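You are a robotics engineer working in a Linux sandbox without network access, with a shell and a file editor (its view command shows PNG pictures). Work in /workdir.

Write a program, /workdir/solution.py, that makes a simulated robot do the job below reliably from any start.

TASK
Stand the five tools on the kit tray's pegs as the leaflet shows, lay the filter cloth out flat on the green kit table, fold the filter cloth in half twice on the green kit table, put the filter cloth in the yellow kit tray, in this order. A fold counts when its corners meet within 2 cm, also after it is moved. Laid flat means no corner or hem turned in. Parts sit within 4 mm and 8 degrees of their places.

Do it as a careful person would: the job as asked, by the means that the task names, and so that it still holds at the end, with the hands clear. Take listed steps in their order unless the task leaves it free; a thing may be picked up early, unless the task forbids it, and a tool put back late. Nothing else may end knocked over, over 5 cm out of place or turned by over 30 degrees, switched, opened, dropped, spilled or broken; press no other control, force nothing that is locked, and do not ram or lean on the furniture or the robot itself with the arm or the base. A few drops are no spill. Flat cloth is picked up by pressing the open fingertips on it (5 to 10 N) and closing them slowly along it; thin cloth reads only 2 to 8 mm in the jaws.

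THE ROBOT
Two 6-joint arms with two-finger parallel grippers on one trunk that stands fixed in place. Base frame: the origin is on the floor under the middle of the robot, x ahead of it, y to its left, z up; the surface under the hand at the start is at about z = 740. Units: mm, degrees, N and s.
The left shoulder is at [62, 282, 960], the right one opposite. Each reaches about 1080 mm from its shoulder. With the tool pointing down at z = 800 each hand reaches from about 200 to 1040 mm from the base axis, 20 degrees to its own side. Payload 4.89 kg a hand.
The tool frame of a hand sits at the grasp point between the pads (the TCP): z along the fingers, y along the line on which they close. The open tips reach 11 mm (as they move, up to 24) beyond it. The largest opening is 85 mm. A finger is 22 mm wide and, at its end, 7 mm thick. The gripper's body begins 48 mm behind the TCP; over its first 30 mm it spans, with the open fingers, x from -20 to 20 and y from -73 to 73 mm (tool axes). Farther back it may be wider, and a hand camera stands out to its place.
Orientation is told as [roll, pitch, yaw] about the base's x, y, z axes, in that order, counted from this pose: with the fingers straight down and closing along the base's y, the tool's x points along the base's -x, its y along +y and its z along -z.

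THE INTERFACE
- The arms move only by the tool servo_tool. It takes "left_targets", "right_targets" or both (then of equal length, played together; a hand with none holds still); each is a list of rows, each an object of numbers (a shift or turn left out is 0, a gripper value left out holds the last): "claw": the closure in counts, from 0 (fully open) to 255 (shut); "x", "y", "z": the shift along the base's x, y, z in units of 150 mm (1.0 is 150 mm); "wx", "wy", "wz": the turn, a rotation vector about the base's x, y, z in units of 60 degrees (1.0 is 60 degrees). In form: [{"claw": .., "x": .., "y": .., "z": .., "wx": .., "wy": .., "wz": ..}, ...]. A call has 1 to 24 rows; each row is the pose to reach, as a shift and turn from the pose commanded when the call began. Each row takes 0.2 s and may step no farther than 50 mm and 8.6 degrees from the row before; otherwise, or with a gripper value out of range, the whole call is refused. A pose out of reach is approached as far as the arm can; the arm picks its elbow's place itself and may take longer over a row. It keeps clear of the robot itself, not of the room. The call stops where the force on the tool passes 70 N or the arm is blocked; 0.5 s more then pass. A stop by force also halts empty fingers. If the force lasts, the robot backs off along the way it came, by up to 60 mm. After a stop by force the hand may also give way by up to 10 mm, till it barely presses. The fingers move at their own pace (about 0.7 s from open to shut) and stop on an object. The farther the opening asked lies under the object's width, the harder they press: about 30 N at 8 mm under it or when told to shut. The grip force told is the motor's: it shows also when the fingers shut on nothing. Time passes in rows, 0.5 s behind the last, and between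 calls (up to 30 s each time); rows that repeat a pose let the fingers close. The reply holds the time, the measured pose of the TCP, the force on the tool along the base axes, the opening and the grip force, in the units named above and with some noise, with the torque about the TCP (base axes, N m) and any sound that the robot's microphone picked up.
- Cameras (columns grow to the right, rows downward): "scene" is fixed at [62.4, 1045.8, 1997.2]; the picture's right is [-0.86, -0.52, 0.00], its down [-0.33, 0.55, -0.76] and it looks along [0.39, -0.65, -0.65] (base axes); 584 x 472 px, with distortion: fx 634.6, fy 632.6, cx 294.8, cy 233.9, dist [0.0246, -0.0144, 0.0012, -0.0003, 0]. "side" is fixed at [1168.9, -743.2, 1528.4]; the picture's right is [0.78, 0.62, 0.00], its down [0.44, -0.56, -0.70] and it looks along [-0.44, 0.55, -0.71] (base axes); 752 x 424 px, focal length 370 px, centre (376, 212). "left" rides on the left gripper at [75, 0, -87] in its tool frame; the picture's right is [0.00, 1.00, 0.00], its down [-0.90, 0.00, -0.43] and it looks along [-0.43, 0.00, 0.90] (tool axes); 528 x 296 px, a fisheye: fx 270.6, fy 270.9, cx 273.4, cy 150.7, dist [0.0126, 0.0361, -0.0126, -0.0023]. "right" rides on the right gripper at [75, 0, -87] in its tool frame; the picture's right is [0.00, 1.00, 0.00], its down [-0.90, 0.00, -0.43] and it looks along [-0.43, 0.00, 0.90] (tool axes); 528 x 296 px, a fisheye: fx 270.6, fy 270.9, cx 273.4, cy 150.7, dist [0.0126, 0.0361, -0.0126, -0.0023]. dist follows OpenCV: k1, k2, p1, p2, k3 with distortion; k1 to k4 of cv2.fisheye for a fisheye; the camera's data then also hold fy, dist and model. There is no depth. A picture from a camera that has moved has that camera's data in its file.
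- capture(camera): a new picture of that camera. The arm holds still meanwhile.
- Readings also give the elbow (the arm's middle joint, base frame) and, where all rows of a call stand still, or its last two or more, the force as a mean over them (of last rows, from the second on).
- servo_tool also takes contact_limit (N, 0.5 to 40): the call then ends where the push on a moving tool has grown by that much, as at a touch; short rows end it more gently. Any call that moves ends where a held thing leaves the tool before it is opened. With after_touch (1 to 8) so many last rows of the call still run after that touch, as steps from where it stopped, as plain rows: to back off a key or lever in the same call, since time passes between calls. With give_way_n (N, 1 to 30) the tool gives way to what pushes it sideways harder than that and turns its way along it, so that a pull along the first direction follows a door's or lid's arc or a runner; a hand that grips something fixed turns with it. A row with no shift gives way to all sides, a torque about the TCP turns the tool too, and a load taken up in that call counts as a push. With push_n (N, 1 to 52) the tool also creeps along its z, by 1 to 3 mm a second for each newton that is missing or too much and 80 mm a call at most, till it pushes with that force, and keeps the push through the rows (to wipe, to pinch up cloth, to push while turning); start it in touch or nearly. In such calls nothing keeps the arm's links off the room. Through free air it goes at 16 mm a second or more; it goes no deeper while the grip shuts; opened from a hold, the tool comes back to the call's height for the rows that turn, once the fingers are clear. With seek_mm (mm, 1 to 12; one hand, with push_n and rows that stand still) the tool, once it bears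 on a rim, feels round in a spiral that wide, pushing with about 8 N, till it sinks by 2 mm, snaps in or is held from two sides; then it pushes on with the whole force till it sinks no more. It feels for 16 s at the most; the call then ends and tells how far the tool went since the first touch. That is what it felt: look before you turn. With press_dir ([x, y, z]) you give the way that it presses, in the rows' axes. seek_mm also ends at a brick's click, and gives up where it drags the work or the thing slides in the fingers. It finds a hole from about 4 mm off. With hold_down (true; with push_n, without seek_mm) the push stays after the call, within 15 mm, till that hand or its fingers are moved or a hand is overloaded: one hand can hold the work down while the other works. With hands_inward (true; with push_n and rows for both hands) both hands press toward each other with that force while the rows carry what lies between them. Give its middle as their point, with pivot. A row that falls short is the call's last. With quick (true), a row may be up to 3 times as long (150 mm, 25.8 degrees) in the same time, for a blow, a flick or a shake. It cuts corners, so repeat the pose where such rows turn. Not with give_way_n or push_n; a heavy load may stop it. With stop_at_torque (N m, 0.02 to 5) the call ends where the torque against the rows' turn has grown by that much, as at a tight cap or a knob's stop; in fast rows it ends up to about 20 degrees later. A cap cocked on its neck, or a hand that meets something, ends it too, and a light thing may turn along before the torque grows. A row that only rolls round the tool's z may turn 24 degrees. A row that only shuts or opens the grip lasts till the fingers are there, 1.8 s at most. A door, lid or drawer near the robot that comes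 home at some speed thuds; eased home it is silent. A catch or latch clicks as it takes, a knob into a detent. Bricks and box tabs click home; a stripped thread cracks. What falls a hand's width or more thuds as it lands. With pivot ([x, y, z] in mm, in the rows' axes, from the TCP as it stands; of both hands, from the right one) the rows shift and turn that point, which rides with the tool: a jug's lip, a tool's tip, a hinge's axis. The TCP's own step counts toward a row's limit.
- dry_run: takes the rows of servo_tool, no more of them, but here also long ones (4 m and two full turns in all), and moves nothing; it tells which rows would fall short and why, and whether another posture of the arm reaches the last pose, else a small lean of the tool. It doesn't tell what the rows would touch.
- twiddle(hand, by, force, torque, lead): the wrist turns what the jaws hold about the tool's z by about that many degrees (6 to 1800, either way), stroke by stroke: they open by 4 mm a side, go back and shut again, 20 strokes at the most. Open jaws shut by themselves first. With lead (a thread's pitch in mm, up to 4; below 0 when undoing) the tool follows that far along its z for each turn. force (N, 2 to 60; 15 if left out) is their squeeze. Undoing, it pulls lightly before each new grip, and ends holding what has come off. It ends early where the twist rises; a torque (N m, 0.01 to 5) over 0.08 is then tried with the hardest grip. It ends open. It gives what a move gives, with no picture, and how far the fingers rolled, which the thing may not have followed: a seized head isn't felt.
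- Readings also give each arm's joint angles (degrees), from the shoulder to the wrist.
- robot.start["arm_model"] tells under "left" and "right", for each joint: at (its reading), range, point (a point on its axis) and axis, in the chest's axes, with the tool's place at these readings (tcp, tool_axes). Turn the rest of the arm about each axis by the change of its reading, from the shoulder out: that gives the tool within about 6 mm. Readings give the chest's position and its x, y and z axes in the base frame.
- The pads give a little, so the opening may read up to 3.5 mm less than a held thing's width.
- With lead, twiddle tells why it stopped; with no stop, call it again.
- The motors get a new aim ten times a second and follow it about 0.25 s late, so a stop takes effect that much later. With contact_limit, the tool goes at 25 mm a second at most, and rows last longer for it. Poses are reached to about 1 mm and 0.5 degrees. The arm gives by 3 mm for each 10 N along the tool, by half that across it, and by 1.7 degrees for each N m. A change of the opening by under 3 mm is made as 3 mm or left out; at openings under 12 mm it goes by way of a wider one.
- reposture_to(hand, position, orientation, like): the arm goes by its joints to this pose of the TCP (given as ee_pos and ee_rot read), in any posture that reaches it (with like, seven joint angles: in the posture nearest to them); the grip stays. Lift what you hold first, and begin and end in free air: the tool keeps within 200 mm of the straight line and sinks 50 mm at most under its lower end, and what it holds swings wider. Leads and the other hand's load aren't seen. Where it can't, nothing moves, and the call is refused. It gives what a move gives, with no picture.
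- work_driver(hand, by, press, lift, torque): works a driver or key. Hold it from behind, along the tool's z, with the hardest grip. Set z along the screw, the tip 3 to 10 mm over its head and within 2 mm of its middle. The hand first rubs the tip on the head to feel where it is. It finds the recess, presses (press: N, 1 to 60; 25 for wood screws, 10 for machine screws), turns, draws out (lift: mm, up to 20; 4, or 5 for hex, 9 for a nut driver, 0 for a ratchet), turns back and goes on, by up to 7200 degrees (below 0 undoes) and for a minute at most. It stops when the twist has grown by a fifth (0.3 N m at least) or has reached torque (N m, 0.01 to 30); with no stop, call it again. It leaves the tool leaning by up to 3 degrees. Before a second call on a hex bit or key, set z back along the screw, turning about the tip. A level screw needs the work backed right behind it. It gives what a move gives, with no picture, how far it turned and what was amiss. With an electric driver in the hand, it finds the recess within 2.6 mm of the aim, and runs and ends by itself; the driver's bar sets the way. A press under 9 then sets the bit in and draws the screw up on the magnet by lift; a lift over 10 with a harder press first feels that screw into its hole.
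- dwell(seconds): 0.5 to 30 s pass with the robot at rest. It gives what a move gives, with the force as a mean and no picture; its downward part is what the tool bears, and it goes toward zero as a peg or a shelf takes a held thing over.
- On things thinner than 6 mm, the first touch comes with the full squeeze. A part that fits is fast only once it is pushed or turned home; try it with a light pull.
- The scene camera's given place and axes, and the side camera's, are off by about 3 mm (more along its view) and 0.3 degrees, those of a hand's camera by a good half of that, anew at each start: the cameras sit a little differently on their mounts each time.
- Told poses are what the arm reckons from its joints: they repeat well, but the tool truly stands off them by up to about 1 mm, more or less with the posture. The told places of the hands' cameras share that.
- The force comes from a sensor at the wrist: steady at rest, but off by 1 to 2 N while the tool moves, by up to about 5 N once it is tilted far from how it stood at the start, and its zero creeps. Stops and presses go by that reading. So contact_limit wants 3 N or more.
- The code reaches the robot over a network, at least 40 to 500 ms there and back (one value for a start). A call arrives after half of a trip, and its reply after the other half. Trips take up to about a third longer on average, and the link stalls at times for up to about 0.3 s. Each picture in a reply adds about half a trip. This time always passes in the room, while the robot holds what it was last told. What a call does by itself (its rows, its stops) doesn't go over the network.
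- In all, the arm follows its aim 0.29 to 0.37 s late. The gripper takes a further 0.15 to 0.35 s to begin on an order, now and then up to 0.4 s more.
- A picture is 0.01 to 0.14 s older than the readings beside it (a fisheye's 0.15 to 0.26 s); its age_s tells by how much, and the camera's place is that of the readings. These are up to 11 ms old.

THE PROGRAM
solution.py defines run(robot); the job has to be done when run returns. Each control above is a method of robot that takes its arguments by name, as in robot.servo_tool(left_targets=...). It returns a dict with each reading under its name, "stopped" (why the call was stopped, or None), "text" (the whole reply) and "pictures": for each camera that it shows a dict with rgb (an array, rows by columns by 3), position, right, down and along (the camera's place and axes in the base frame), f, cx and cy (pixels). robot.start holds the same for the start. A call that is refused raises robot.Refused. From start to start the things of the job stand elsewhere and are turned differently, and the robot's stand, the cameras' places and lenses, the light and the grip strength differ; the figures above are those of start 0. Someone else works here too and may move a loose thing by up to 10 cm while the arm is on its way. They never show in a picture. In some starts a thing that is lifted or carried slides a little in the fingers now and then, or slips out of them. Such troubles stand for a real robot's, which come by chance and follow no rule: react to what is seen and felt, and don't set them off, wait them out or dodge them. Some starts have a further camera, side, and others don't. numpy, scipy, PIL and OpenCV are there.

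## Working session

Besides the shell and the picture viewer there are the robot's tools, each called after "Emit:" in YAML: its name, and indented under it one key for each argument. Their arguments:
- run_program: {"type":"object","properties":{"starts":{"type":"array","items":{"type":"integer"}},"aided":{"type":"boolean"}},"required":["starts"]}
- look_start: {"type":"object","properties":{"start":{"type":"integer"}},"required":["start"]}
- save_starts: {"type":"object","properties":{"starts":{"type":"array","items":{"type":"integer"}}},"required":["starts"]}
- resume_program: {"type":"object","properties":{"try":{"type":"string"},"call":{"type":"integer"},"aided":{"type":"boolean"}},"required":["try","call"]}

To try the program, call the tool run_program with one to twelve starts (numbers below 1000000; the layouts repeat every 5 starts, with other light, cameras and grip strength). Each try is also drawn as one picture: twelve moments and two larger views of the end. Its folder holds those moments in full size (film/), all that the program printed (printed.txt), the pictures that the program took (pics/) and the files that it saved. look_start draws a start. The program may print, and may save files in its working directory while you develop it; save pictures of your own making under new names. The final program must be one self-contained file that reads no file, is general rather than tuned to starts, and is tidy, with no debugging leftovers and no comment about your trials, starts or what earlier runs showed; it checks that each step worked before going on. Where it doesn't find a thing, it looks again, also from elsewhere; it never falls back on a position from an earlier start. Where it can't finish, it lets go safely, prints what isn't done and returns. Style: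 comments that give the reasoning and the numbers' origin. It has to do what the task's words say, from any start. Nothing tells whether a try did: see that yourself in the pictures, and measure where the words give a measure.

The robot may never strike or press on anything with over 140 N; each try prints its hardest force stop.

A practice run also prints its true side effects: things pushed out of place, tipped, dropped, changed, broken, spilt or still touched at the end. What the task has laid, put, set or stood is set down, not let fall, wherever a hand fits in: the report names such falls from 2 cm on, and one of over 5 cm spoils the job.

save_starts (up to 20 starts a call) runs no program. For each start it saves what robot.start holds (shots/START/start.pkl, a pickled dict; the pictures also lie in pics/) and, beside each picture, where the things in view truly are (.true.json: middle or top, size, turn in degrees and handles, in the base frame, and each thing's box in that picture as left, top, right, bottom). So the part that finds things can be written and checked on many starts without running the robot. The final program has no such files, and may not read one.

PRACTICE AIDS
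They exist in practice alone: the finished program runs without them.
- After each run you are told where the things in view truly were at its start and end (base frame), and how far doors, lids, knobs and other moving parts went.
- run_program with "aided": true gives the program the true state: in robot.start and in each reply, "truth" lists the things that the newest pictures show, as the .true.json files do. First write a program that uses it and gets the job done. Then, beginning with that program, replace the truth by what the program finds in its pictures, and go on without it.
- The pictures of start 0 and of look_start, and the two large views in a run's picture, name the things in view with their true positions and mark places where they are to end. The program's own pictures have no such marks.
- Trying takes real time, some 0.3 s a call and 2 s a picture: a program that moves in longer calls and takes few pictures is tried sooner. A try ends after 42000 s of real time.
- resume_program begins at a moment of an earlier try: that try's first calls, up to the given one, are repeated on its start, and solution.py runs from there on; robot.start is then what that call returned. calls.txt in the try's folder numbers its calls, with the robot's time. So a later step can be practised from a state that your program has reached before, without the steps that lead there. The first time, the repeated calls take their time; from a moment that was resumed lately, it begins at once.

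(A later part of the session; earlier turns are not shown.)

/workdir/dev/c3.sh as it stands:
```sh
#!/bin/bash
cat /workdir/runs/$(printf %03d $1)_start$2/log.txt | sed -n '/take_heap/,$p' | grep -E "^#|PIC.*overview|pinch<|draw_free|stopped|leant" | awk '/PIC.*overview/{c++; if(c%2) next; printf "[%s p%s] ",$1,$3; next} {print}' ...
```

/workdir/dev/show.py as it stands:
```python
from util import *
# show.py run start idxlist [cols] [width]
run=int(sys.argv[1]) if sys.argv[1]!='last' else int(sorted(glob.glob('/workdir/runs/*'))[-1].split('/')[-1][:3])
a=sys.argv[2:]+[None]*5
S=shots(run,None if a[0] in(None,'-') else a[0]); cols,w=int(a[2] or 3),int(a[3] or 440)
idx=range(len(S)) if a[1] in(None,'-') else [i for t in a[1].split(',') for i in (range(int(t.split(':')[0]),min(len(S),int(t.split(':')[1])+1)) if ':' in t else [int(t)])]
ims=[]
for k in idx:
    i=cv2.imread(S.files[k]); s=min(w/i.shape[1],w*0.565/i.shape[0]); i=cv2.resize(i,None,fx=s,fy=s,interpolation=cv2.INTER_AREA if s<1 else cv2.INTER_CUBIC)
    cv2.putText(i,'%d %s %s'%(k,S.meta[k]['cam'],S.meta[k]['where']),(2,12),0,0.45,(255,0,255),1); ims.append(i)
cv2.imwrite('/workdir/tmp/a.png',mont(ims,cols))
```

Emit:
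run_program:
  starts: [19,28]

```text
start 19: the program ran to its end; ended at 1039 s after 381 calls; force stops 0; side effects: none; picture: runs/088_start19/film.png
truly, at the start (base frame, mm): crevice tool middle [817.0, 353.0, 807.0], turned -112.0 degrees; blower cone middle [734.0, 161.0, 792.0], turned -83.0 degrees; dusting brush middle [802.0, 238.0, 778.0], turned -73.0 degrees; stepped adaptor middle [644.0, 212.0, 781.0], turned -99.0 degrees; upholstery tool middle [746.0, 78.0, 777.0], turned -112.0 degrees; filter cloth middle [935.0, 259.0, 762.0], its own corners [[880.0, 209.0, 741.0], [946.0, 144.0, 741.0], [991.0, 259.0, 791.0], [870.0, 377.0, 748.0]], 20% lying open; green kit table top [965.0, -100.0, 740.0], turned -90.0 degrees; yellow kit tray top [762.0, -425.0, 744.0], turned -90.0 degrees; kit tray middle [805.0, -425.0, 755.0], turned -90.0 degrees
truly, at the end (base frame, mm): crevice tool middle [918.0, -322.0, 811.0], turned -89.0 degrees; blower cone middle [918.0, -366.0, 796.0], turned -49.0 degrees; dusting brush middle [918.0, -420.0, 782.0], turned -53.0 degrees; stepped adaptor middle [919.0, -474.0, 785.0], turned -71.0 degrees; upholstery tool middle [919.0, -520.0, 781.0], turned -91.0 degrees; filter cloth middle [759.0, -419.0, 748.0], its own corners [[678.0, -349.0, 752.0], [675.0, -349.0, 745.0], [675.0, -346.0, 746.0], [677.0, -348.0, 749.0]], 26% lying open; green kit table top [965.0, -100.0, 740.0], turned -90.0 degrees; yellow kit tray top [763.0, -423.0, 744.0], turned -90.0 degrees; kit tray middle [805.0, -423.0, 755.0], turned -90.0 degrees

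start 28: the program crashed; ended at 1858 s after 725 calls; force stops 0; side effects: wk bin was pushed out of place; wk cloth is still touched; picture: runs/088_start28/film.png
truly, at the start (base frame, mm): crevice tool middle [823.0, 356.0, 807.0], turned -56.0 degrees; blower cone middle [661.0, 290.0, 792.0], turned -73.0 degrees; dusting brush middle [762.0, 231.0, 778.0], turned -73.0 degrees; stepped adaptor middle [751.0, 127.0, 781.0], turned -116.0 degrees; upholstery tool middle [701.0, 38.0, 777.0], turned -79.0 degrees; filter cloth middle [937.0, 258.0, 779.0], its own corners [[881.0, 214.0, 749.0], [935.0, 151.0, 763.0], [999.0, 293.0, 800.0], [906.0, 338.0, 741.0]], 19% lying open; green kit table top [965.0, -100.0, 740.0], turned -90.0 degrees; yellow kit tray top [762.0, -425.0, 744.0], turned -90.0 degrees
truly, at the end (base frame, mm): crevice tool middle [918.0, -326.0, 811.0], turned -90.0 degrees; blower cone middle [918.0, -369.0, 796.0], turned -18.0 degrees; dusting brush middle [918.0, -423.0, 782.0], turned 20.0 degrees; stepped adaptor middle [918.0, -478.0, 785.0], turned -65.0 degrees; upholstery tool middle [918.0, -523.0, 781.0], turned -92.0 degrees; filter cloth middle [808.0, -29.0, 743.0], its own corners [[963.0, 114.0, 755.0], [958.0, -108.0, 741.0], [651.0, -187.0, 741.0], [632.0, 101.0, 741.0]], 82% lying open; green kit table top [965.0, -100.0, 740.0], turned -90.0 degrees; yellow kit tray top [762.0, -425.0, 744.0], turned -90.0 degrees; cloth bin middle [956.0, 376.0, 762.0], turned -90.0 degrees; kit tray middle [805.0, -425.0, 755.0], turned -90.0 degrees
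Traceback (most recent call last):
  File "solution.py", line 2378, in run
    _run(spy(robot))
    ~~~~^^^^^^^^^^^^
  File "solution.py", line 2256, in run
    stowed = cloth_work.finish()
  File "solution.py", line 2225, in finish
    if self.advance():
       ~~~~~~~~~~~~^^
  File "solution.py", line 2210, in advance
    self.open_further(outline)
    ~~~~~~~~~~~~~~~~~^^^^^^^^^
  File "solution.py", line 2059, in open_further
    if self.draw_in(outline) or share > 0.87 and (self.smooth(outline) or self.turned < 2 and self.turn_over(outline)):
                                                  ~~~~~~~~~~~^^^^^^^^^
  File "solution.py", line 2035, in smooth
    self.hands.unpinch(SPAN + 8)
    ~~~~~~~~~~~~~~~~~~^^^^^^^^^^
  File "solution.py", line 1704, in unpinch
    self.rise(list(rows))
    ~~~~~~~~~^^^^^^^^^^^^
  File "solution.py", line 1689, in rise
    self.rig.follow({hand: [(pos, within_reach(hand, pos, rot))] for hand, (pos, rot) in poses.items()})
    ~~~~~~~~~~~~~~~^^^^^^^^^^^^^^^^^^^^^^^^^^^^^^^^^^^^^^^^^^^^^^^^^^^^^^^^^^^^^^^^^^^^^^^^^^^^^^^^^^^^^
  File "solution.py", line 278, in follow
    return self.play(rows, **options)
           ~~~~~~~~~^^^^^^^^^^^^^^^^^
  File "solution.py", line 233, in play
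    self.state = self.robot.servo_tool(**targets, **options)
                 ~~~~~~~~~~~~~~~~~~~~~^^^^^^^^^^^^^^^^^^^^^^
  File "solution.py", line 2286, in servo_tool
    if time.time()-T0>LIMIT: raise SystemError('dev time limit')
                             ^^^^^^^^^^^^^^^^^^^^^^^^^^^^^^^^^^^
SystemError: dev time limit
```

```bash
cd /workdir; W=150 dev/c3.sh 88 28
```

```text
# heap bare 0.0
117 t301/464 draw_free<lift_out L [924.4,235.2,437.4] [0,-20,-12] g3.6/38
# bin [929.6 171.8  -0.2] [ 26.  207.2   0.2]
# bin [953. 376.   0.] [2.6 3.  0. ]
[141 p32] # folds 0 excess [-153.4  -95.1] fill 0.934 flaws [106, 6009, 986, 1275] [716.2 -79.3  61.6] 181
  plan (1565, [833, -24], [776, -214], 1, 0, None)
# heap bare 0.0
[165 p39] # folds 0 excess [-153.  -165.2] fill 1.011 flaws [133, 163, 66, 1246] [ 744.4 -137.2   21.3] 0
  plan (1652, [824, -46], [627, -115], -1, 180, None)
172 t436/847 stretch<lay_open L [702.0,82.7,345.0] [0,0,-90] g4.0/39 R [702.9,-142.2,347.2] [0,0,93] g4.0/39 TOUCH
[182 p43] # folds 0 excess [-107.2 -193.1] fill 0.980 flaws [193, 207, 820, 2608] [690.6 -19.3 110.3] 19
# draw in [26.  0.] {'right': ([682.,  40.])}
[189 p45] # folds 0 excess [-111.8 -192.2] fill 1.003 flaws [799, 205, 950, 2199] [708.  -22.2 105.1] 0
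  plan (1819, [636, 88], [695, -164], -1, 180, None)
196 t495/1043 stretch<lay_open L [702.8,102.7,346.4] [0,0,-82] g4.0/14 R [701.6,-160.0,346.7] [0,0,-81] g4.8/7 TOUCH
[206 p49] # folds 0 excess [-125.4 -132.5] fill 1.088 flaws [1779, 1126, 1201, 4720] [753.8 -38.1  95.3] 1
  plan (1585, [676, 120], [886, -44], 1, 0, None)
213 t540/1196 stretch<lay_open L [700.6,115.2,347.7] [0,-32,-89] g3.2/39 R [701.3,-168.9,348.5] [0,16,-92] g3.6/9 TOUCH
[222 p53] # folds 0 excess [ -62.5 -115. ] fill 1.013 flaws [56, 560, 1204, 1054] [692.4 -46.6  92.1] 405
# draw in [65.  0.] {'left': ([742.,  60.]), 'right': ([ 746., -142.])}
[230 p55] # folds 0 excess [-49.8 -49.6] fill 0.975 flaws [1158, 796, 2094, 1297] [724.7 -52.4  93.4] 341
# draw in [65.  0.] {'left': ([808.,  62.]), 'right': ([ 814., -140.])}
[238 p57] # folds 0 excess [-87.  -3.] fill 1.002 flaws [1778, 93, 71, 1796] [780.8 -52.6  13. ] 0
  plan (503, [618, 58], [688, -222], -1, 180, 293.0)
[254 p61] # folds 0 excess [-52.3  -1. ] fill 0.995 flaws [799, 95, 96, 136] [827.4 -36.4 180.8] 0
  plan (400, [971, 112], [975, -184], 1, 0, 293.0)
260 t660/1510 lead<lay_open L [836.2,107.5,132.8] [0,-20,-88] g2.9/4 R [838.9,-167.7,133.0] [0,20,-95] g0.0/30 the held thing left the tool
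# filter cloth: the held thing left the tool; the commanded pose is now the measured one
[271 p65] # folds 0 excess [-89.5 -18.1] fill 0.918 flaws [2923, 1082, 12470, 676] [741.2  12.6 120.8] 801
# draw in [45.1  0. ] {'left': ([794., 152.]), 'right': ([ 728., -150.])}
[279 p67] # folds 0 excess [-85.1 -23.2] fill 0.939 flaws [303, 1137, 12321, 1013] [781.8   8.7 121. ] 36
# draw in [41.  0.] {'left': ([840., 150.]), 'right': ([ 774., -154.])}
[287 p69] # folds 0 excess [-81.7 -18.5] fill 0.918 flaws [68, 1183, 12587, 1104] [823.3   8.5 122.2] 0
  plan (539, [892, 200], [632, 51], -1, 180, 293.0)
[303 p73] # folds 0 excess [-22.   1.] fill 1.001 flaws [42, 54, 66, 126] [818. -26.   0.] 0
# wipe [ 642.  -143.2] -178 8 2.8169457729117213
# wipe [ 994.  -143.2] -13 10 21.578769217758172
[315 p75] # folds 0 excess [-12.3   2.2] fill 1.000 flaws [664, 158, 82, 1039] [812.7 -25.7 179.5] 0
# wipe [ 641.5 -171.7] 224 4 0.6804350853390702
# wipe [ 983.  -173.3] 314 4 15.163579641343853
[331 p77] # folds 0 excess [-2.5  2.4] fill 0.994 flaws [61, 76, 91, 76] [811.3 -36.7 178.2] 0
[339 p79] # slid [ 9.1 -9.3 -3.5] 337.5567932128906 294.6884460449219
[347 p81] # slid [-0.4 -5.2 -1.9] 323.7423095703125 295.23876953125
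[355 p83] # slid [-1.7 -4.5 -1.5] 321.3183288574219 294.47052001953125
# filter cloth: the cloth does not slide to the table's edge
[365 p89] # folds 0 excess [-30.3   1.8] fill 1.001 flaws [33, 66, 64, 51] [765.5 -11.2 178.4] 398
# draw in [44.1  0. ] {'left': ([892.,  96.]), 'right': ([ 888., -126.])}
[373 p91] # folds 0 excess [5.  1.9] fill 0.999 flaws [46, 78, 60, 50] [791.2 -11.  178.3] 4
[381 p93] # slid [ 4.4 -1.2  0. ] 326.0 294.0
# left far [929.  139.2] [933.  144.9] 45 62
# in jaws 12.636872458717022 [911.4 125.9]
# right far [ 929.  -155.2] [ 926.5 -155.4] -48 66
# in jaws 19.136872458717022 [ 898.4 -136.4]
[396 p97] # folds 1 excess [6.4 0.1] fill 1.003 flaws [42, 81, 222, 82] [848.9  -2.7  90. ] 0
[404 p99] # slid [ 2.4 -2.5 -1.2] 265.99993896484375 178.99996948242188
# left far [868.9  16.4] [869.9  20.4] 43 180
# in jaws 17.656068775931033 [839.8   2.1]
# right far [ 868.1 -159.5] [ 862.6 -159.3] -45 116
# in jaws 24.07695663284872 [ 826.9 -139.5]
[419 p103] # folds 2 excess [4.3 8.1] fill 1.001 flaws [83, 79, 86, 124] [822.  -76.4  95.9] 0
[434 p105] # folds 2 excess [ 4.3 14.3] fill 0.995 flaws [92, 69, 132, 164] [ 761.5 -424.9  178.7] 0
# filter cloth: the fold has come out askew
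[444 p111] # folds 0 excess [-169.3 -130.6] fill 0.999 flaws [100, 109, 208, 166] [ 762.2 -424.6  178.1] 0
# plans
# heap bare 0.0
[469 p118] # folds 0 excess [ -37.6 -175.7] fill 1.097 flaws [2007, 1682, 942, 1100] [744.1 -34.5  81.3] 0
  plan (881, [836, 94], [766, -197], 1, 0, 293.0)
[484 p122] # folds 0 excess [ -23.1 -104. ] fill 0.976 flaws [2521, 66, 882, 2812] [823.1 -13.7  70.7] 0
  plan (1621, [818, 183], [679, -137], -1, 180, 352.0)
[500 p126] # folds 0 excess [  0.1 -24.9] fill 1.006 flaws [113, 103, 97, 135] [795.5 -35.3  88.9] 0
# wipe [ 939.3 -178.9] -6 10 5.172752905964458
# wipe [942.  -38.1] 0 13 17.220475695313382
[512 p128] # folds 0 excess [ -0.2 -18.6] fill 1.003 flaws [120, 177, 72, 144] [796.1 -35.8  89. ] 0
# wipe [ 648.3 -206.2] 223 6 0.634908685766078
# wipe [942.6 -38.4] -2 8 17.3757814656668
[526 p130] # folds 0 excess [ 2.8 -0.6] fill 0.993 flaws [108, 50, 54, 126] [779.4 -45.7  89.2] 0
[534 p132] # slid [ 2.3 -5.2 -0.8] 265.49420166015625 352.17913818359375
# left far [867.7 180. ] [870.9 198.7] 44 92
# in jaws 15.34167055557728 [846.3 180.1]
# right far [ 867.1 -148.1] [ 856.9 -153.4] -45 54
# in jaws 28.498893469078837 [ 819.7 -133.8]
[549 p136] # folds 1 excess [ 3.8 -0.4] fill 0.995 flaws [80, 81, 354, 119] [796.6  26.7  90.4] 0
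# filter cloth: the fold has come out askew
[559 p142] # folds 0 excess [   6.6 -146.5] fill 0.995 flaws [79, 107, 388, 131] [797.1  26.1  90.6] 0
  plan (1246, [733, 206], [727, -153], -1, 180, 352.0)
[575 p146] # folds 0 excess [   7.5 -161.8] fill 0.981 flaws [114, 221, 475, 119] [707.6 -29.   90.8] 0
  plan (1350, [770, 149], [778, -200], 1, 0, 352.0)
# filter cloth: the pinch has missed the cloth
[592 p154] # folds 0 excess [   7.9 -157. ] fill 0.990 flaws [1219, 148, 741, 116] [699.3 -29.2  91.3] 0
  plan (1941, [643, 150], [635, -208], -1, 180, 352.0)
[608 p158] # folds 0 excess [   1.4 -169.2] fill 1.051 flaws [127, 720, 904, 118] [742.9 -23.6  94. ] 0
# heap bare 0.0
[632 p165] # folds 0 excess [-111.3 -142.3] fill 1.027 flaws [1269, 1609, 815, 2786] [725.3 -63.   81.3] 2
  plan (1938, [684, 105], [822, -154], 0, 0, None)
639 t1616/3760 stretch<lay_open L [688.0,118.7,347.2] [0,-36,-10] g2.3/40 R [701.6,-174.6,346.3] [0,0,-111] g8.1/16 TOUCH
[648 p169] # folds 0 excess [ -39.4 -198. ] fill 0.962 flaws [2473, 1592, 677, 871] [829.  -36.9  92.7] 0
  plan (2348, [844, 142], [866, -212], 0, 0, None)
655 t1659/3898 stretch<lay_open L [691.1,127.8,347.7] [0,-28,-18] g2.0/38 R [701.1,-182.6,344.9] [0,0,12] g3.6/10 TOUCH
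[663 p173] # folds 0 excess [ -48.3 -165. ] fill 0.993 flaws [4390, 4989, 1182, 501] [809.2 -35.3  88.4] 0
  plan (2356, [683, -15], [828, -220], -1, 180, None)
670 t1702/4039 stretch<lay_open L [702.3,119.0,346.1] [0,0,-90] g2.0/39 R [702.5,-175.8,345.0] [0,0,-90] g3.6/7 TOUCH
[680 p177] # folds 0 excess [-107.1  -23.3] fill 0.993 flaws [1452, 5095, 631, 1228] [799.6 -72.5 160.4] 0
  plan (1012, [697, 109], [970, 1], 1, 0, 293.0)
[696 p181] # folds 0 excess [-73.9  -5.2] fill 0.957 flaws [4208, 78, 64, 1133] [747.3 -69.3 152.6] 720
  plan (405, [940, -6], [791, -260], 1, 0, 293.0)
703 t1796/4339 stretch<lay_open L [691.2,99.6,347.6] [-1,-32,-44] g1.6/38 R [691.8,-157.2,347.2] [0,-31,42] g2.0/39 TOUCH
[712 p185] # folds 0 excess [-55.8 -28.2] fill 0.985 flaws [126, 181, 1781, 287] [734.9 -54.8  91.3] 494
# draw in [65.  0.] {'left': ([830.,  60.]), 'right': ([ 824., -150.])}
[720 p187] # folds 0 excess [-40.8   2.1] fill 0.986 flaws [350, 86, 85, 1985] [776.2 -55.6   1.5] 0
# wipe [927.9  96. ] 46 0 1.499454523778789
```

```bash
cd /workdir; W=150 dev/c3.sh 88 19; tail -1 runs/088_start19/log.txt | cut -c1-80
```

```text
# heap bare 0.0
120 t332/472 draw_free<lift_out L [918.8,305.1,436.3] [0,-18,-8] g2.4/29
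# bin [1062.4  130.    -6.4] [-103.4  249.     6.4]
# bin [959. 379.   0.] [0. 0. 0.]
[144 p32] # folds 0 excess [ -42.1 -126.5] fill 0.945 flaws [2401, 444, 3068, 687] [709.3 -29.2 118.9] 650
# draw in [63.  0.] {'left': ([700., 108.]), 'right': ([ 750., -162.])}
[152 p34] # folds 0 excess [ -29.2 -131.5] fill 0.949 flaws [97, 898, 6482, 2031] [777.5 -51.5 120.1] 0
  plan (1457, [759, 157], [872, -209], 0, 0, None)
# filter cloth: the pinch has missed the cloth
[169 p42] # folds 0 excess [ -25.6 -131.4] fill 0.949 flaws [106, 1093, 6106, 2198] [796.9 -57.2 125.4] 0
  plan (1546, [639, 31], [846, -255], -1, 180, 352.0)
175 t478/765 lead<lay_open L [642.7,74.9,152.1] [0,0,-61] g0.0/28 R [828.6,-178.2,152.2] [0,0,-53] g3.2/10 the held thing left the tool
# filter cloth: the held thing left the tool; the commanded pose is now the measured one
[186 p46] # folds 0 excess [ -48.9 -101.7] fill 0.898 flaws [31, 18956, 2127, 97] [655.9  -5.5  72.7] 3215
# draw in [65.  0.] {'left': ([746.,  82.]), 'right': ([692., -94.])}
[194 p48] # folds 0 excess [  10.4 -158.3] fill 0.886 flaws [973, 732, 7138, 4638] [757.7  -4.  108.6] 0
  plan (1422, [641, 183], [858, 103], 1, 0, None)
# filter cloth: the pinch has missed the cloth
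[211 p56] # folds 0 excess [   9.7 -163.4] fill 0.919 flaws [1000, 925, 5751, 3668] [757.6  -6.9 107.9] 0
  plan (1645, [646, 185], [856, 102], 1, 0, None)
[227 p60] # folds 0 excess [-35.5 -30.9] fill 0.855 flaws [1149, 23703, 1091, 69] [695.1 -25.4  51.5] 2683
  plan (1026, [677, 195], [895, 17], 1, 0, 293.0)
234 t641/1187 stretch<lay_open L [700.7,137.2,346.0] [0,-8,-89] g2.7/8 R [700.5,-195.4,348.7] [0,24,-90] g2.7/35 TOUCH
[243 p64] # folds 0 excess [-65.5 -45.8] fill 0.993 flaws [60, 6104, 1432, 707] [766.5   6.5  87.5] 0
  plan (1099, [645, 153], [912, 143], 1, 0, None)
# filter cloth: the arms would touch each other
[253 p70] # folds 0 excess [-68.5 -46.1] fill 1.002 flaws [62, 5736, 1442, 135] [766.5   7.6  87.1] 0
  plan (1334, [645, 153], [909, 142], 1, 0, None)
[269 p74] # folds 0 excess [-18.7  -5.3] fill 0.936 flaws [69, 14757, 220, 147] [719.3  19.5  29.7] 2679
  plan (474, [787, 230], [933, -24], 1, 0, 293.0)
276 t760/1498 stretch<lay_open L [691.5,105.5,349.3] [0,-36,-43] g1.5/35 R [692.9,-156.3,347.1] [0,-24,46] g2.7/5 TOUCH
[285 p78] # folds 0 excess [-56. -23.] fill 0.995 flaws [38, 38, 82, 162] [742. -35.  90.] 146
# draw in [65.  0.] {'left': ([840.,  80.]), 'right': ([ 838., -144.])}
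[293 p80] # folds 0 excess [-18.   1.] fill 1.002 flaws [45, 94, 170, 10] [772. -34. 180.] 147
# draw in [31.5  0. ] {'left': ([904.,  80.]), 'right': ([ 902., -142.])}
[301 p82] # folds 0 excess [6. 1.] fill 0.996 flaws [146, 82, 54, 98] [792. -34.   0.] 0
[309 p84] # slid [ 3.  -2.6  0. ] 323.99993896484375 293.99993896484375
# left far [927. 138.] [927. 137.] 45 114
# in jaws 18.000152587890625 [900. 118.]
# right far [ 927. -154.] [ 925. -155.] -45 90
# in jaws 20.000152587890625 [ 896. -136.]
[324 p88] # folds 1 excess [3.8 2.1] fill 1.001 flaws [88, 60, 91, 94] [846.   -4.9  85.2] 0
[332 p90] # slid [ 2.7  3.5 -1.4] 268.7005615234375 176.4649658203125
# left far [868.9  25. ] [867.1  25. ] 44 85
# in jaws 20.000387415553746 [834.7   6.7]
# right far [ 867.9 -151.5] [ 865.2 -153. ] -44 46
# in jaws 20.963515680748003 [ 832.7 -133.2]
[347 p94] # folds 2 excess [ 2.  -0.5] fill 1.004 flaws [79, 46, 58, 50] [792. -64.  90.] 0
[362 p96] # folds 2 excess [1.5 1.7] fill 1.002 flaws [49, 124, 50, 46] [ 759.7 -421.9  179.1] 0
# offs [[-0.6, 0.0, -1.5], [-0.4, 1.2, 0.0], [0.0, 0.6, 0.0], [0.5, -0.2, 0.0], [1.1, -0.5, -3.5]] [(0.86), (0.89), (0.96), (0.83), (0.77)]
# bin [959. 379.   0.] [ 103.4 -249.    -6.4]
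# bin [1062.4  130.    -6.4] [0. 0. 0.]
381 t1039/2142  L [579.8,460.2,249.4] [0,0,0] F[0,1,1] g0.0/29
```

```bash
cd /workdir/dev; python3 show.py 88 28 94:97,100:105 3 730
```

```text
(no output)
```

View /workdir/tmp/a.png

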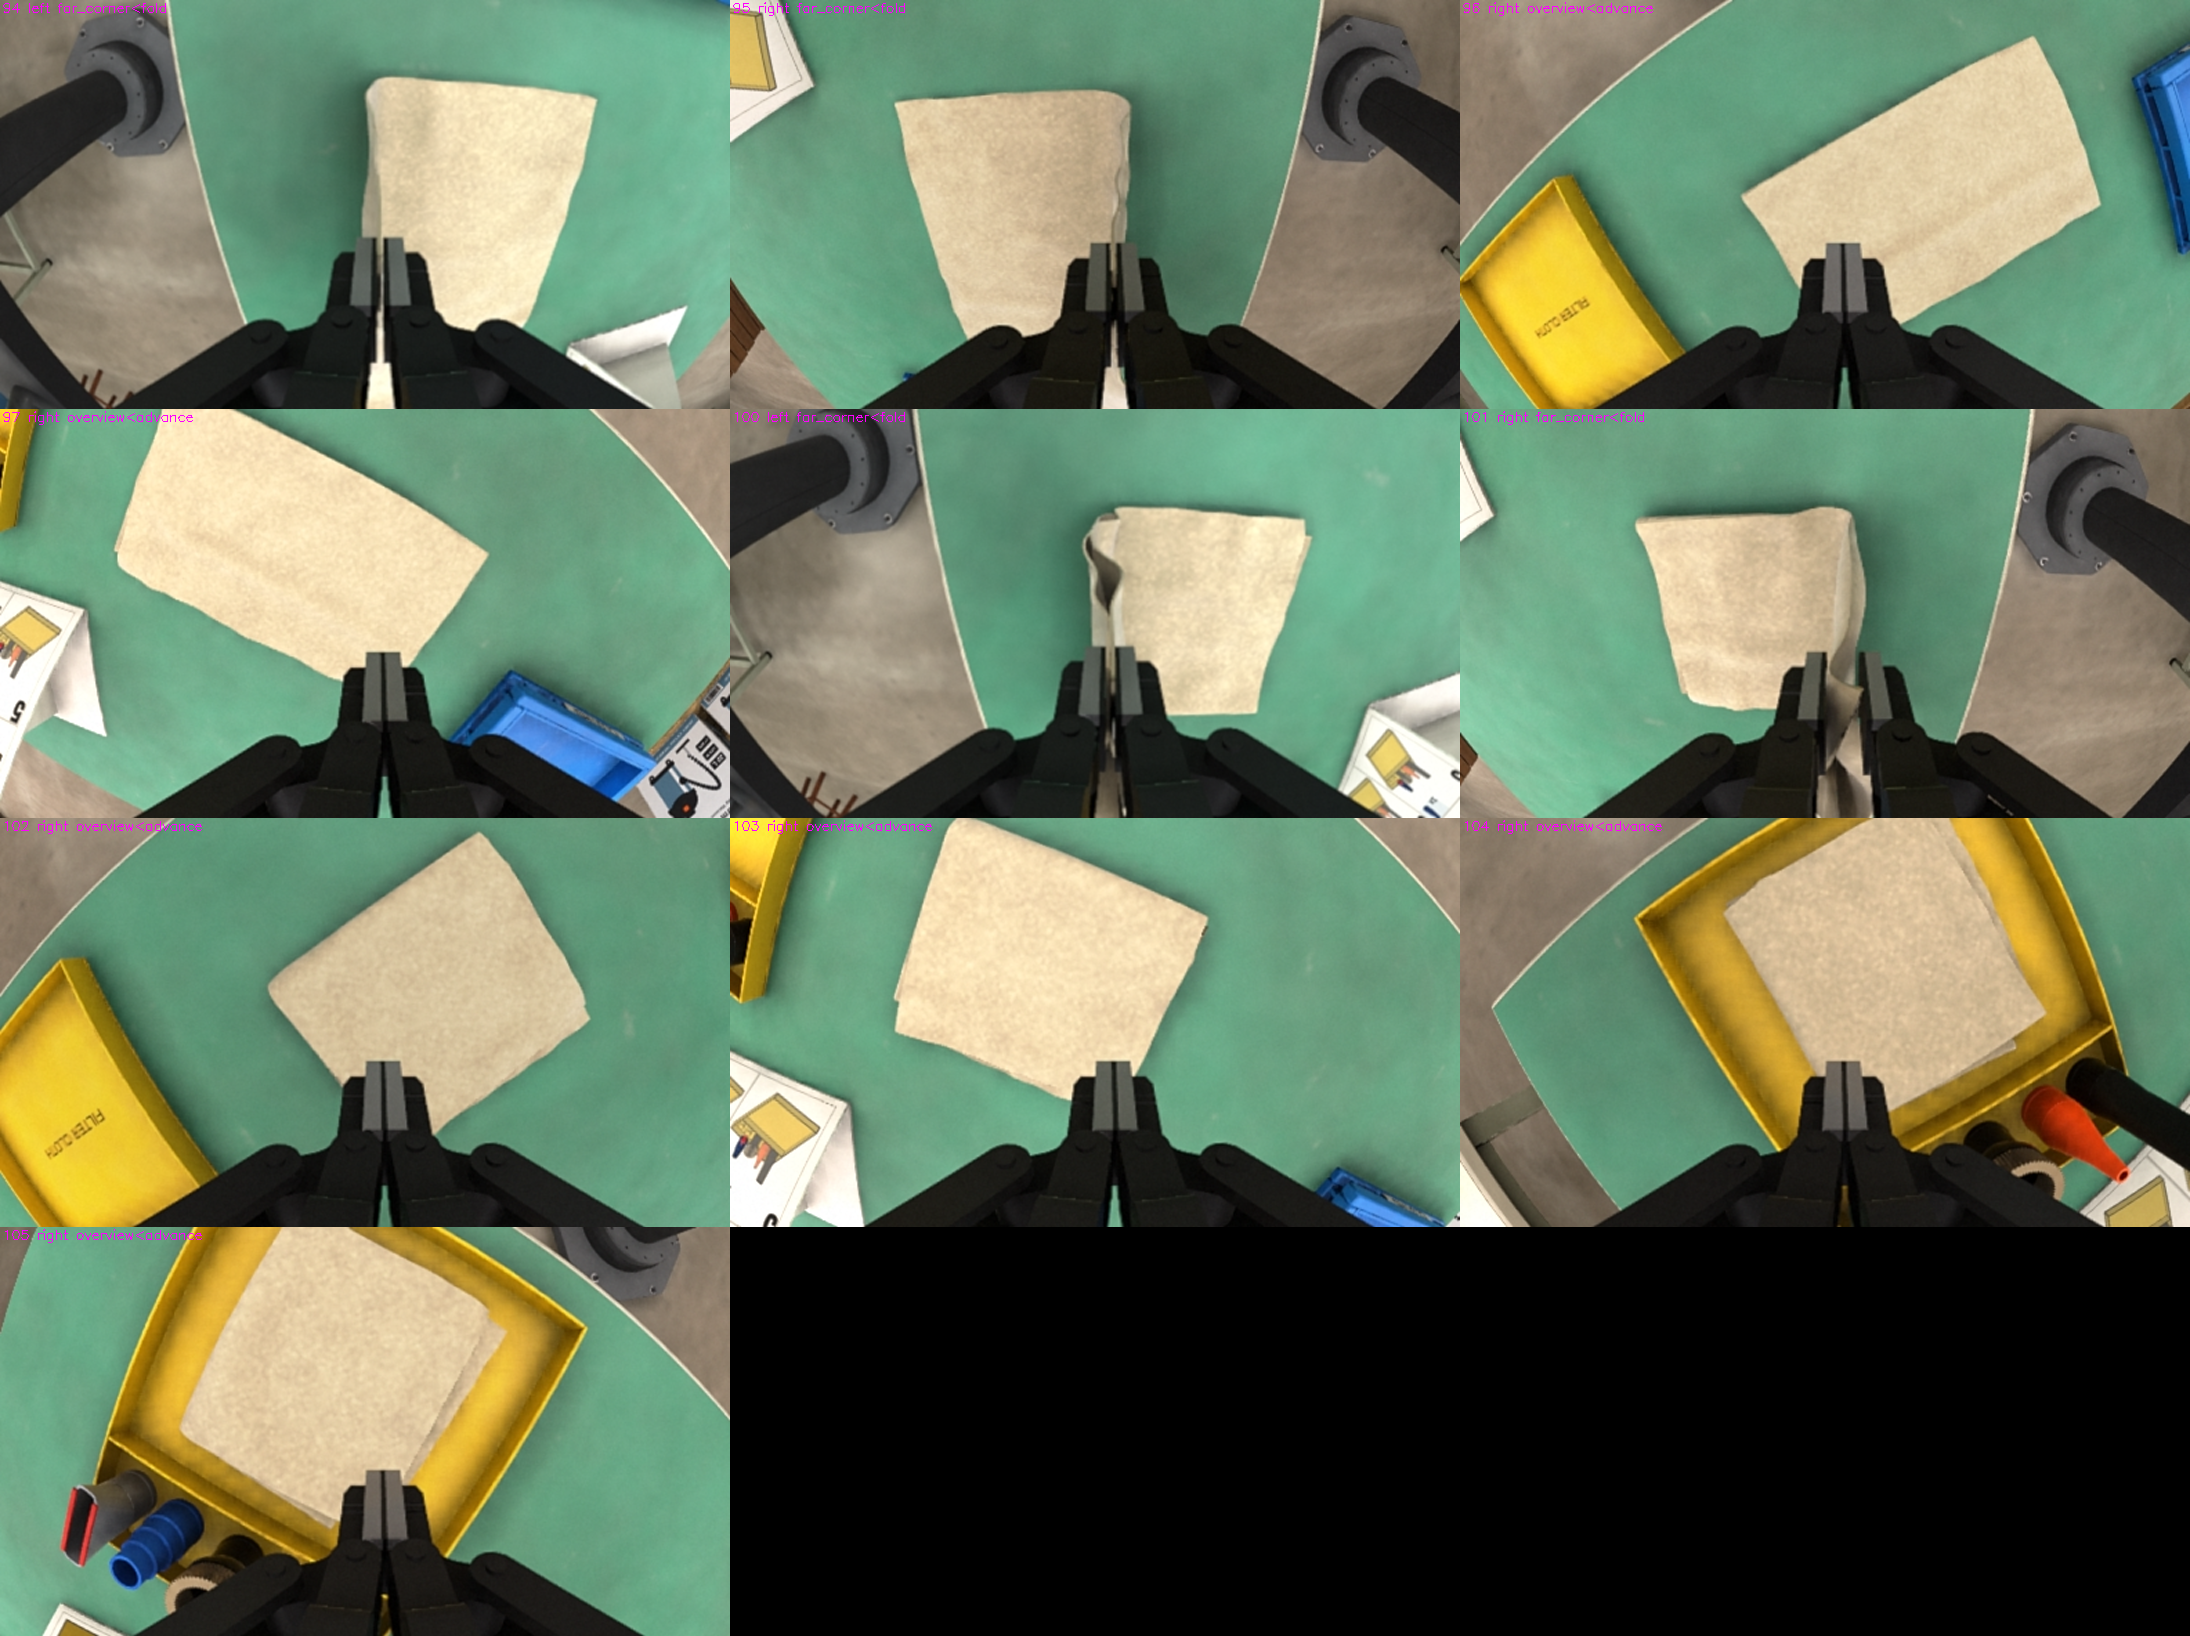

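```bash
cd /workdir; sed -n '/^373 /,/^434 /p' runs/088_start28/log.txt | grep -v PIC | cut -c1-200; echo; sed -n '/^526 /,/^549 /p' runs/088_start28/log.txt | grep -v PIC | cut -c1-200
```

```text
# folds 0 excess [5.  1.9] fill 0.999 flaws [46, 78, 60, 50] [791.2 -11.  178.3] 4
374 t959/2146 slide<take_side L [658.6,116.7,28.7] [0,-8,-92] F[0,0,0] g0.0/29 R [651.9,-134.7,29.3] [0,-8,88] F[0,-1,1] g0.0/31
375 t962/2155 press<slide L [617.1,117.1,26.4] [0,-8,-90] F[1,0,6] g0.0/29 R [617.7,-134.5,26.3] [0,-8,90] F[2,-1,8] g0.0/31
376 t964/2158 rise<slide L [615.7,117.6,77.7] [0,-8,-90] F[0,0,-1] g0.0/29 R [616.0,-134.3,78.2] [0,-8,90] F[-1,-1,1] g0.0/31
377 t967/2161 park<overview L [580.6,460.1,250.9] [0,0,0] F[0,0,0] g0.0/29
378 t971/2165 overview<take_side R [747.9,-101.6,279.7] [0,14,-30] F[0,-1,0] g0.0/31
380 t974/2169 overview<take_side R [748.5,88.6,281.2] [1,0,30] F[0,0,0] g0.0/32
# slid [ 4.4 -1.2  0. ] 326.0 294.0
382 t979/2173 take_edge<take_side L [523.2,119.4,130.9] [0,-8,-90] F[-1,0,-1] g66.4/0 R [523.3,-137.1,130.6] [0,-8,90] F[0,-1,1] g65.7/0
383 t981/2175 take_edge<take_side L [549.6,121.2,12.0] [60,-4,-97] F[0,-3,-1] g66.4/0 R [550.1,-139.6,12.1] [-60,-4,97] F[-2,0,0] g65.7/0
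384 t983/2176 take_edge<take_side L [599.4,121.6,12.3] [60,-4,-97] F[0,-4,-1] g66.4/0 R [599.8,-139.0,11.3] [-60,-4,97] F[-2,0,-1] g65.7/0
385 t988/2188 take_edge<take_side L [574.0,122.2,16.2] [61,-4,-97] F[2,-4,1] g2.0/39 R [574.1,-140.5,15.8] [-60,-4,97] F[-1,1,2] g1.6/39
386 t991/2202 lead<fold L [757.4,123.8,189.0] [0,-8,-90] F[-1,0,0] g2.0/39 R [757.6,-139.5,188.4] [0,-8,90] F[0,-1,0] g1.6/39
# left far [929.  139.2] [933.  144.9] 45 62
# in jaws 12.636872458717022 [911.4 125.9]
# right far [ 929.  -155.2] [ 926.5 -155.4] -48 66
# in jaws 19.136872458717022 [ 898.4 -136.4]
389 t995/2222 lead<fold L [911.3,125.8,37.7] [0,-8,-90] F[-1,0,0] g2.0/39 R [899.2,-136.7,37.4] [0,-8,90] F[0,-1,1] g1.6/38
390 t997/2227 jaws<sweep_off L [911.4,125.8,37.8] [0,-8,-90] F[-1,0,0] g22.0/0 R [899.1,-136.7,37.3] [0,-8,90] F[0,-1,1] g21.6/0
391 t999/2232 sweep_off<fold L [952.3,126.2,86.2] [4,-9,-90] F[-1,0,-1] g22.0/0 R [940.3,-136.8,85.3] [-2,-9,90] F[0,-1,1] g21.6/0
392 t1002/2234 park<overview L [579.7,459.3,250.9] [0,0,0] F[0,0,0] g22.0/0
393 t1006/2237 overview<advance R [802.6,-77.7,215.3] [0,14,-30] F[0,-1,1] g0.0/31
395 t1010/2240 overview<advance R [803.0,62.1,215.7] [1,0,30] F[0,-1,0] g0.0/31
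# folds 1 excess [6.4 0.1] fill 1.003 flaws [42, 81, 222, 82] [848.9  -2.7  90. ] 0
397 t1014/2246 slide<take_side L [912.7,70.8,28.7] [2,-1,-90] F[0,0,0] g30.0/0 R [787.1,-75.9,27.7] [0,0,0] F[0,0,1] g30.0/0
398 t1020/2272 press<slide L [650.9,-3.0,25.6] [2,-1,0] F[1,1,6] g30.0/0 R [798.0,-127.8,25.2] [0,0,90] F[0,-1,6] g30.0/0
399 t1022/2277 rise<slide L [650.1,-2.7,76.8] [2,-1,0] F[0,0,-1] g30.0/0 R [797.8,-127.8,77.1] [0,0,90] F[0,-1,0] g30.0/0
400 t1025/2279 park<overview L [580.7,459.7,250.7] [0,0,0] F[0,0,0] g30.0/0
401 t1029/2282 overview<take_side R [713.5,-136.3,215.0] [0,14,-30] F[1,-1,1] g0.0/31
403 t1032/2285 overview<take_side R [713.4,4.1,215.7] [0,14,30] F[0,-2,0] g0.0/31
# slid [ 2.4 -2.5 -1.2] 265.99993896484375 178.99996948242188
405 t1037/2289 take_edge<take_side L [523.1,3.7,130.5] [0,-8,-90] F[-1,0,0] g66.0/0 R [522.9,-133.1,130.4] [0,-8,90] F[0,0,1] g65.7/0
406 t1040/2291 take_edge<take_side L [549.6,6.5,12.5] [60,-4,-96] F[0,-4,-1] g66.0/0 R [549.4,-136.1,11.5] [-60,-4,97] F[-2,1,0] g65.7/0
407 t1042/2294 take_edge<take_side L [600.5,7.0,11.5] [60,-4,-96] F[0,-3,-2] g66.0/0 R [599.1,-135.7,11.0] [-60,-4,97] F[-2,0,0] g65.7/0
408 t1046/2311 take_edge<take_side L [574.3,7.6,16.4] [60,-4,-97] F[1,-4,1] g2.9/19 R [573.2,-136.4,14.8] [-60,-4,97] F[-2,0,0] g10.8/37
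409 t1050/2327 lead<fold L [726.1,3.6,156.9] [0,-8,-90] F[-1,0,-1] g2.9/19 R [725.9,-140.7,156.5] [0,-8,90] F[0,-1,0] g10.8/37
# left far [868.9  16.4] [869.9  20.4] 43 180
# in jaws 17.656068775931033 [839.8   2.1]
# right far [ 868.1 -159.5] [ 862.6 -159.3] -45 116
# in jaws 24.07695663284872 [ 826.9 -139.5]
412 t1053/2346 lead<fold L [840.1,3.3,40.1] [0,-8,-90] F[-2,0,5] g2.9/19 R [826.8,-140.5,37.1] [0,-8,90] F[0,-1,1] g10.8/36
413 t1056/2359 jaws<sweep_off L [840.4,3.6,40.6] [0,-8,-90] F[-1,0,0] g21.6/0 R [826.6,-140.6,36.9] [0,-8,90] F[0,-1,1] g22.0/0
414 t1058/2364 sweep_off<fold L [881.0,1.9,81.9] [0,-8,-90] F[-1,0,-1] g21.6/0 R [868.3,-141.6,84.7] [0,-8,90] F[0,-1,0] g22.0/0
415 t1061/2367 park<overview L [579.8,460.0,249.9] [0,0,0] F[0,0,0] g21.6/0
416 t1066/2371 overview<advance R [819.0,-120.3,150.4] [0,14,-30] F[1,-1,1] g0.0/31
418 t1069/2374 overview<advance R [818.7,-20.3,150.0] [0,8,30] F[0,0,0] g0.0/32
# folds 2 excess [4.3 8.1] fill 1.001 flaws [83, 79, 86, 124] [822.  -76.4  95.9] 0
420 t1072/2379 slide<stow R [821.8,-76.5,21.0] [0,0,6] F[0,-1,1] g69.9/0
421 t1077/2412 press<slide R [649.5,0.8,19.5] [0,0,0] F[1,-1,6] g70.5/2
422 t1079/2419 rise<slide R [648.1,0.2,71.8] [0,0,0] F[0,-1,0] g69.9/0
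423 t1082/2422 take_edge<stow R [523.5,0.8,129.7] [0,0,-90] F[0,0,1] g66.0/0
424 t1085/2424 take_edge<stow R [550.2,1.3,12.3] [60,0,-90] F[-2,1,0] g66.0/0
425 t1086/2426 take_edge<stow R [600.6,0.7,11.1] [60,0,-90] F[-2,1,0] g66.0/0
426 t1091/2444 take_edge<stow R [574.8,1.1,16.9] [60,0,-90] F[-1,1,3] g3.6/29
427 t1097/2486 lead<stow R [698.2,-102.4,44.0] [0,0,0] F[0,-1,1] g3.2/27
428 t1101/2521 lead<stow R [761.9,-457.9,43.9] [0,0,0] F[0,-1,2] g3.2/26
429 t1102/2532 jaws<sweep_off R [761.9,-457.9,43.8] [0,0,0] F[0,-1,0] g22.4/0
430 t1104/2539 sweep_off<stow R [762.1,-500.2,91.6] [0,0,0] F[0,-1,0] g22.4/0
431 t1106/2541 overview<advance R [781.8,-475.8,150.0] [0,14,-30] F[-1,0,1] g0.0/29
433 t1110/2544 overview<advance R [782.1,-376.3,150.4] [0,14,30] F[0,0,0] g0.0/29

# folds 0 excess [ 2.8 -0.6] fill 0.993 flaws [108, 50, 54, 126] [779.4 -45.7  89.2] 0
527 t1351/3127 slide<take_side L [675.2,85.4,29.6] [0,-8,-91] F[-1,0,0] g0.0/29 R [670.9,-199.5,30.1] [0,-8,89] F[0,-1,0] g0.0/31
528 t1355/3139 press<slide L [617.1,153.5,26.2] [0,-8,-90] F[0,-1,7] g0.0/29 R [616.7,-131.6,26.0] [0,-8,90] F[1,-3,6] g0.0/32
529 t1357/3144 rise<slide L [616.4,154.1,78.5] [0,-8,-90] F[-1,0,0] g0.0/29 R [615.4,-131.4,78.3] [0,-8,90] F[-1,-2,0] g0.0/31
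530 t1360/3147 park<overview L [579.7,459.1,250.2] [0,0,0] F[-1,0,-1] g0.0/28
531 t1364/3151 overview<take_side R [747.5,-72.0,279.7] [0,14,-30] F[0,-1,0] g0.0/32
533 t1367/3155 overview<take_side R [747.2,118.5,280.8] [2,-2,30] F[0,-2,0] g0.0/31
# slid [ 2.3 -5.2 -0.8] 265.49420166015625 352.17913818359375
535 t1372/3160 take_edge<take_side L [522.3,152.0,130.2] [0,-8,-90] F[-1,0,0] g66.4/0 R [522.7,-137.5,130.2] [0,-8,90] F[0,-1,1] g66.4/0
536 t1375/3161 take_edge<take_side L [548.5,154.4,12.3] [60,-4,-97] F[1,-4,-1] g66.4/0 R [549.3,-139.7,12.1] [-60,-4,97] F[-2,0,-1] g66.0/0
537 t1376/3163 take_edge<take_side L [598.7,154.6,11.5] [60,-4,-97] F[0,-4,-1] g66.4/0 R [599.2,-139.4,11.2] [-60,-4,97] F[-2,0,-1] g66.0/0
538 t1382/3178 take_edge<take_side L [572.7,155.4,14.9] [60,-4,-97] F[1,-4,-1] g10.0/38 R [573.9,-140.7,15.5] [-60,-4,97] F[-1,0,0] g1.6/39
539 t1385/3192 lead<fold L [725.1,166.2,157.5] [0,-8,-90] F[-1,0,-1] g10.0/38 R [725.4,-130.4,157.3] [0,-8,90] F[0,-2,0] g1.6/39
# left far [867.7 180. ] [870.9 198.7] 44 92
# in jaws 15.34167055557728 [846.3 180.1]
# right far [ 867.1 -148.1] [ 856.9 -153.4] -45 54
# in jaws 28.498893469078837 [ 819.7 -133.8]
542 t1389/3209 lead<fold L [844.9,170.6,37.0] [0,-8,-90] F[-1,0,0] g10.0/38 R [821.6,-124.9,37.0] [0,-8,90] F[0,-1,0] g1.6/38
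543 t1390/3214 jaws<sweep_off L [844.8,170.7,37.0] [0,-8,-90] F[-1,0,0] g22.0/0 R [821.5,-124.8,37.1] [0,-8,90] F[0,-1,0] g21.6/0
544 t1392/3219 sweep_off<fold L [887.3,169.4,84.8] [0,-8,-90] F[-1,0,-1] g22.0/0 R [862.9,-125.2,85.1] [0,-8,90] F[0,-1,0] g21.6/0
545 t1396/3222 park<overview L [579.6,459.1,249.8] [0,0,0] F[0,0,0] g22.0/0
546 t1400/3225 overview<advance R [788.5,-53.4,215.4] [0,14,-30] F[0,-1,0] g0.0/31
548 t1403/3229 overview<advance R [789.0,86.9,215.1] [1,-2,30] F[0,-1,0] g0.0/32
```

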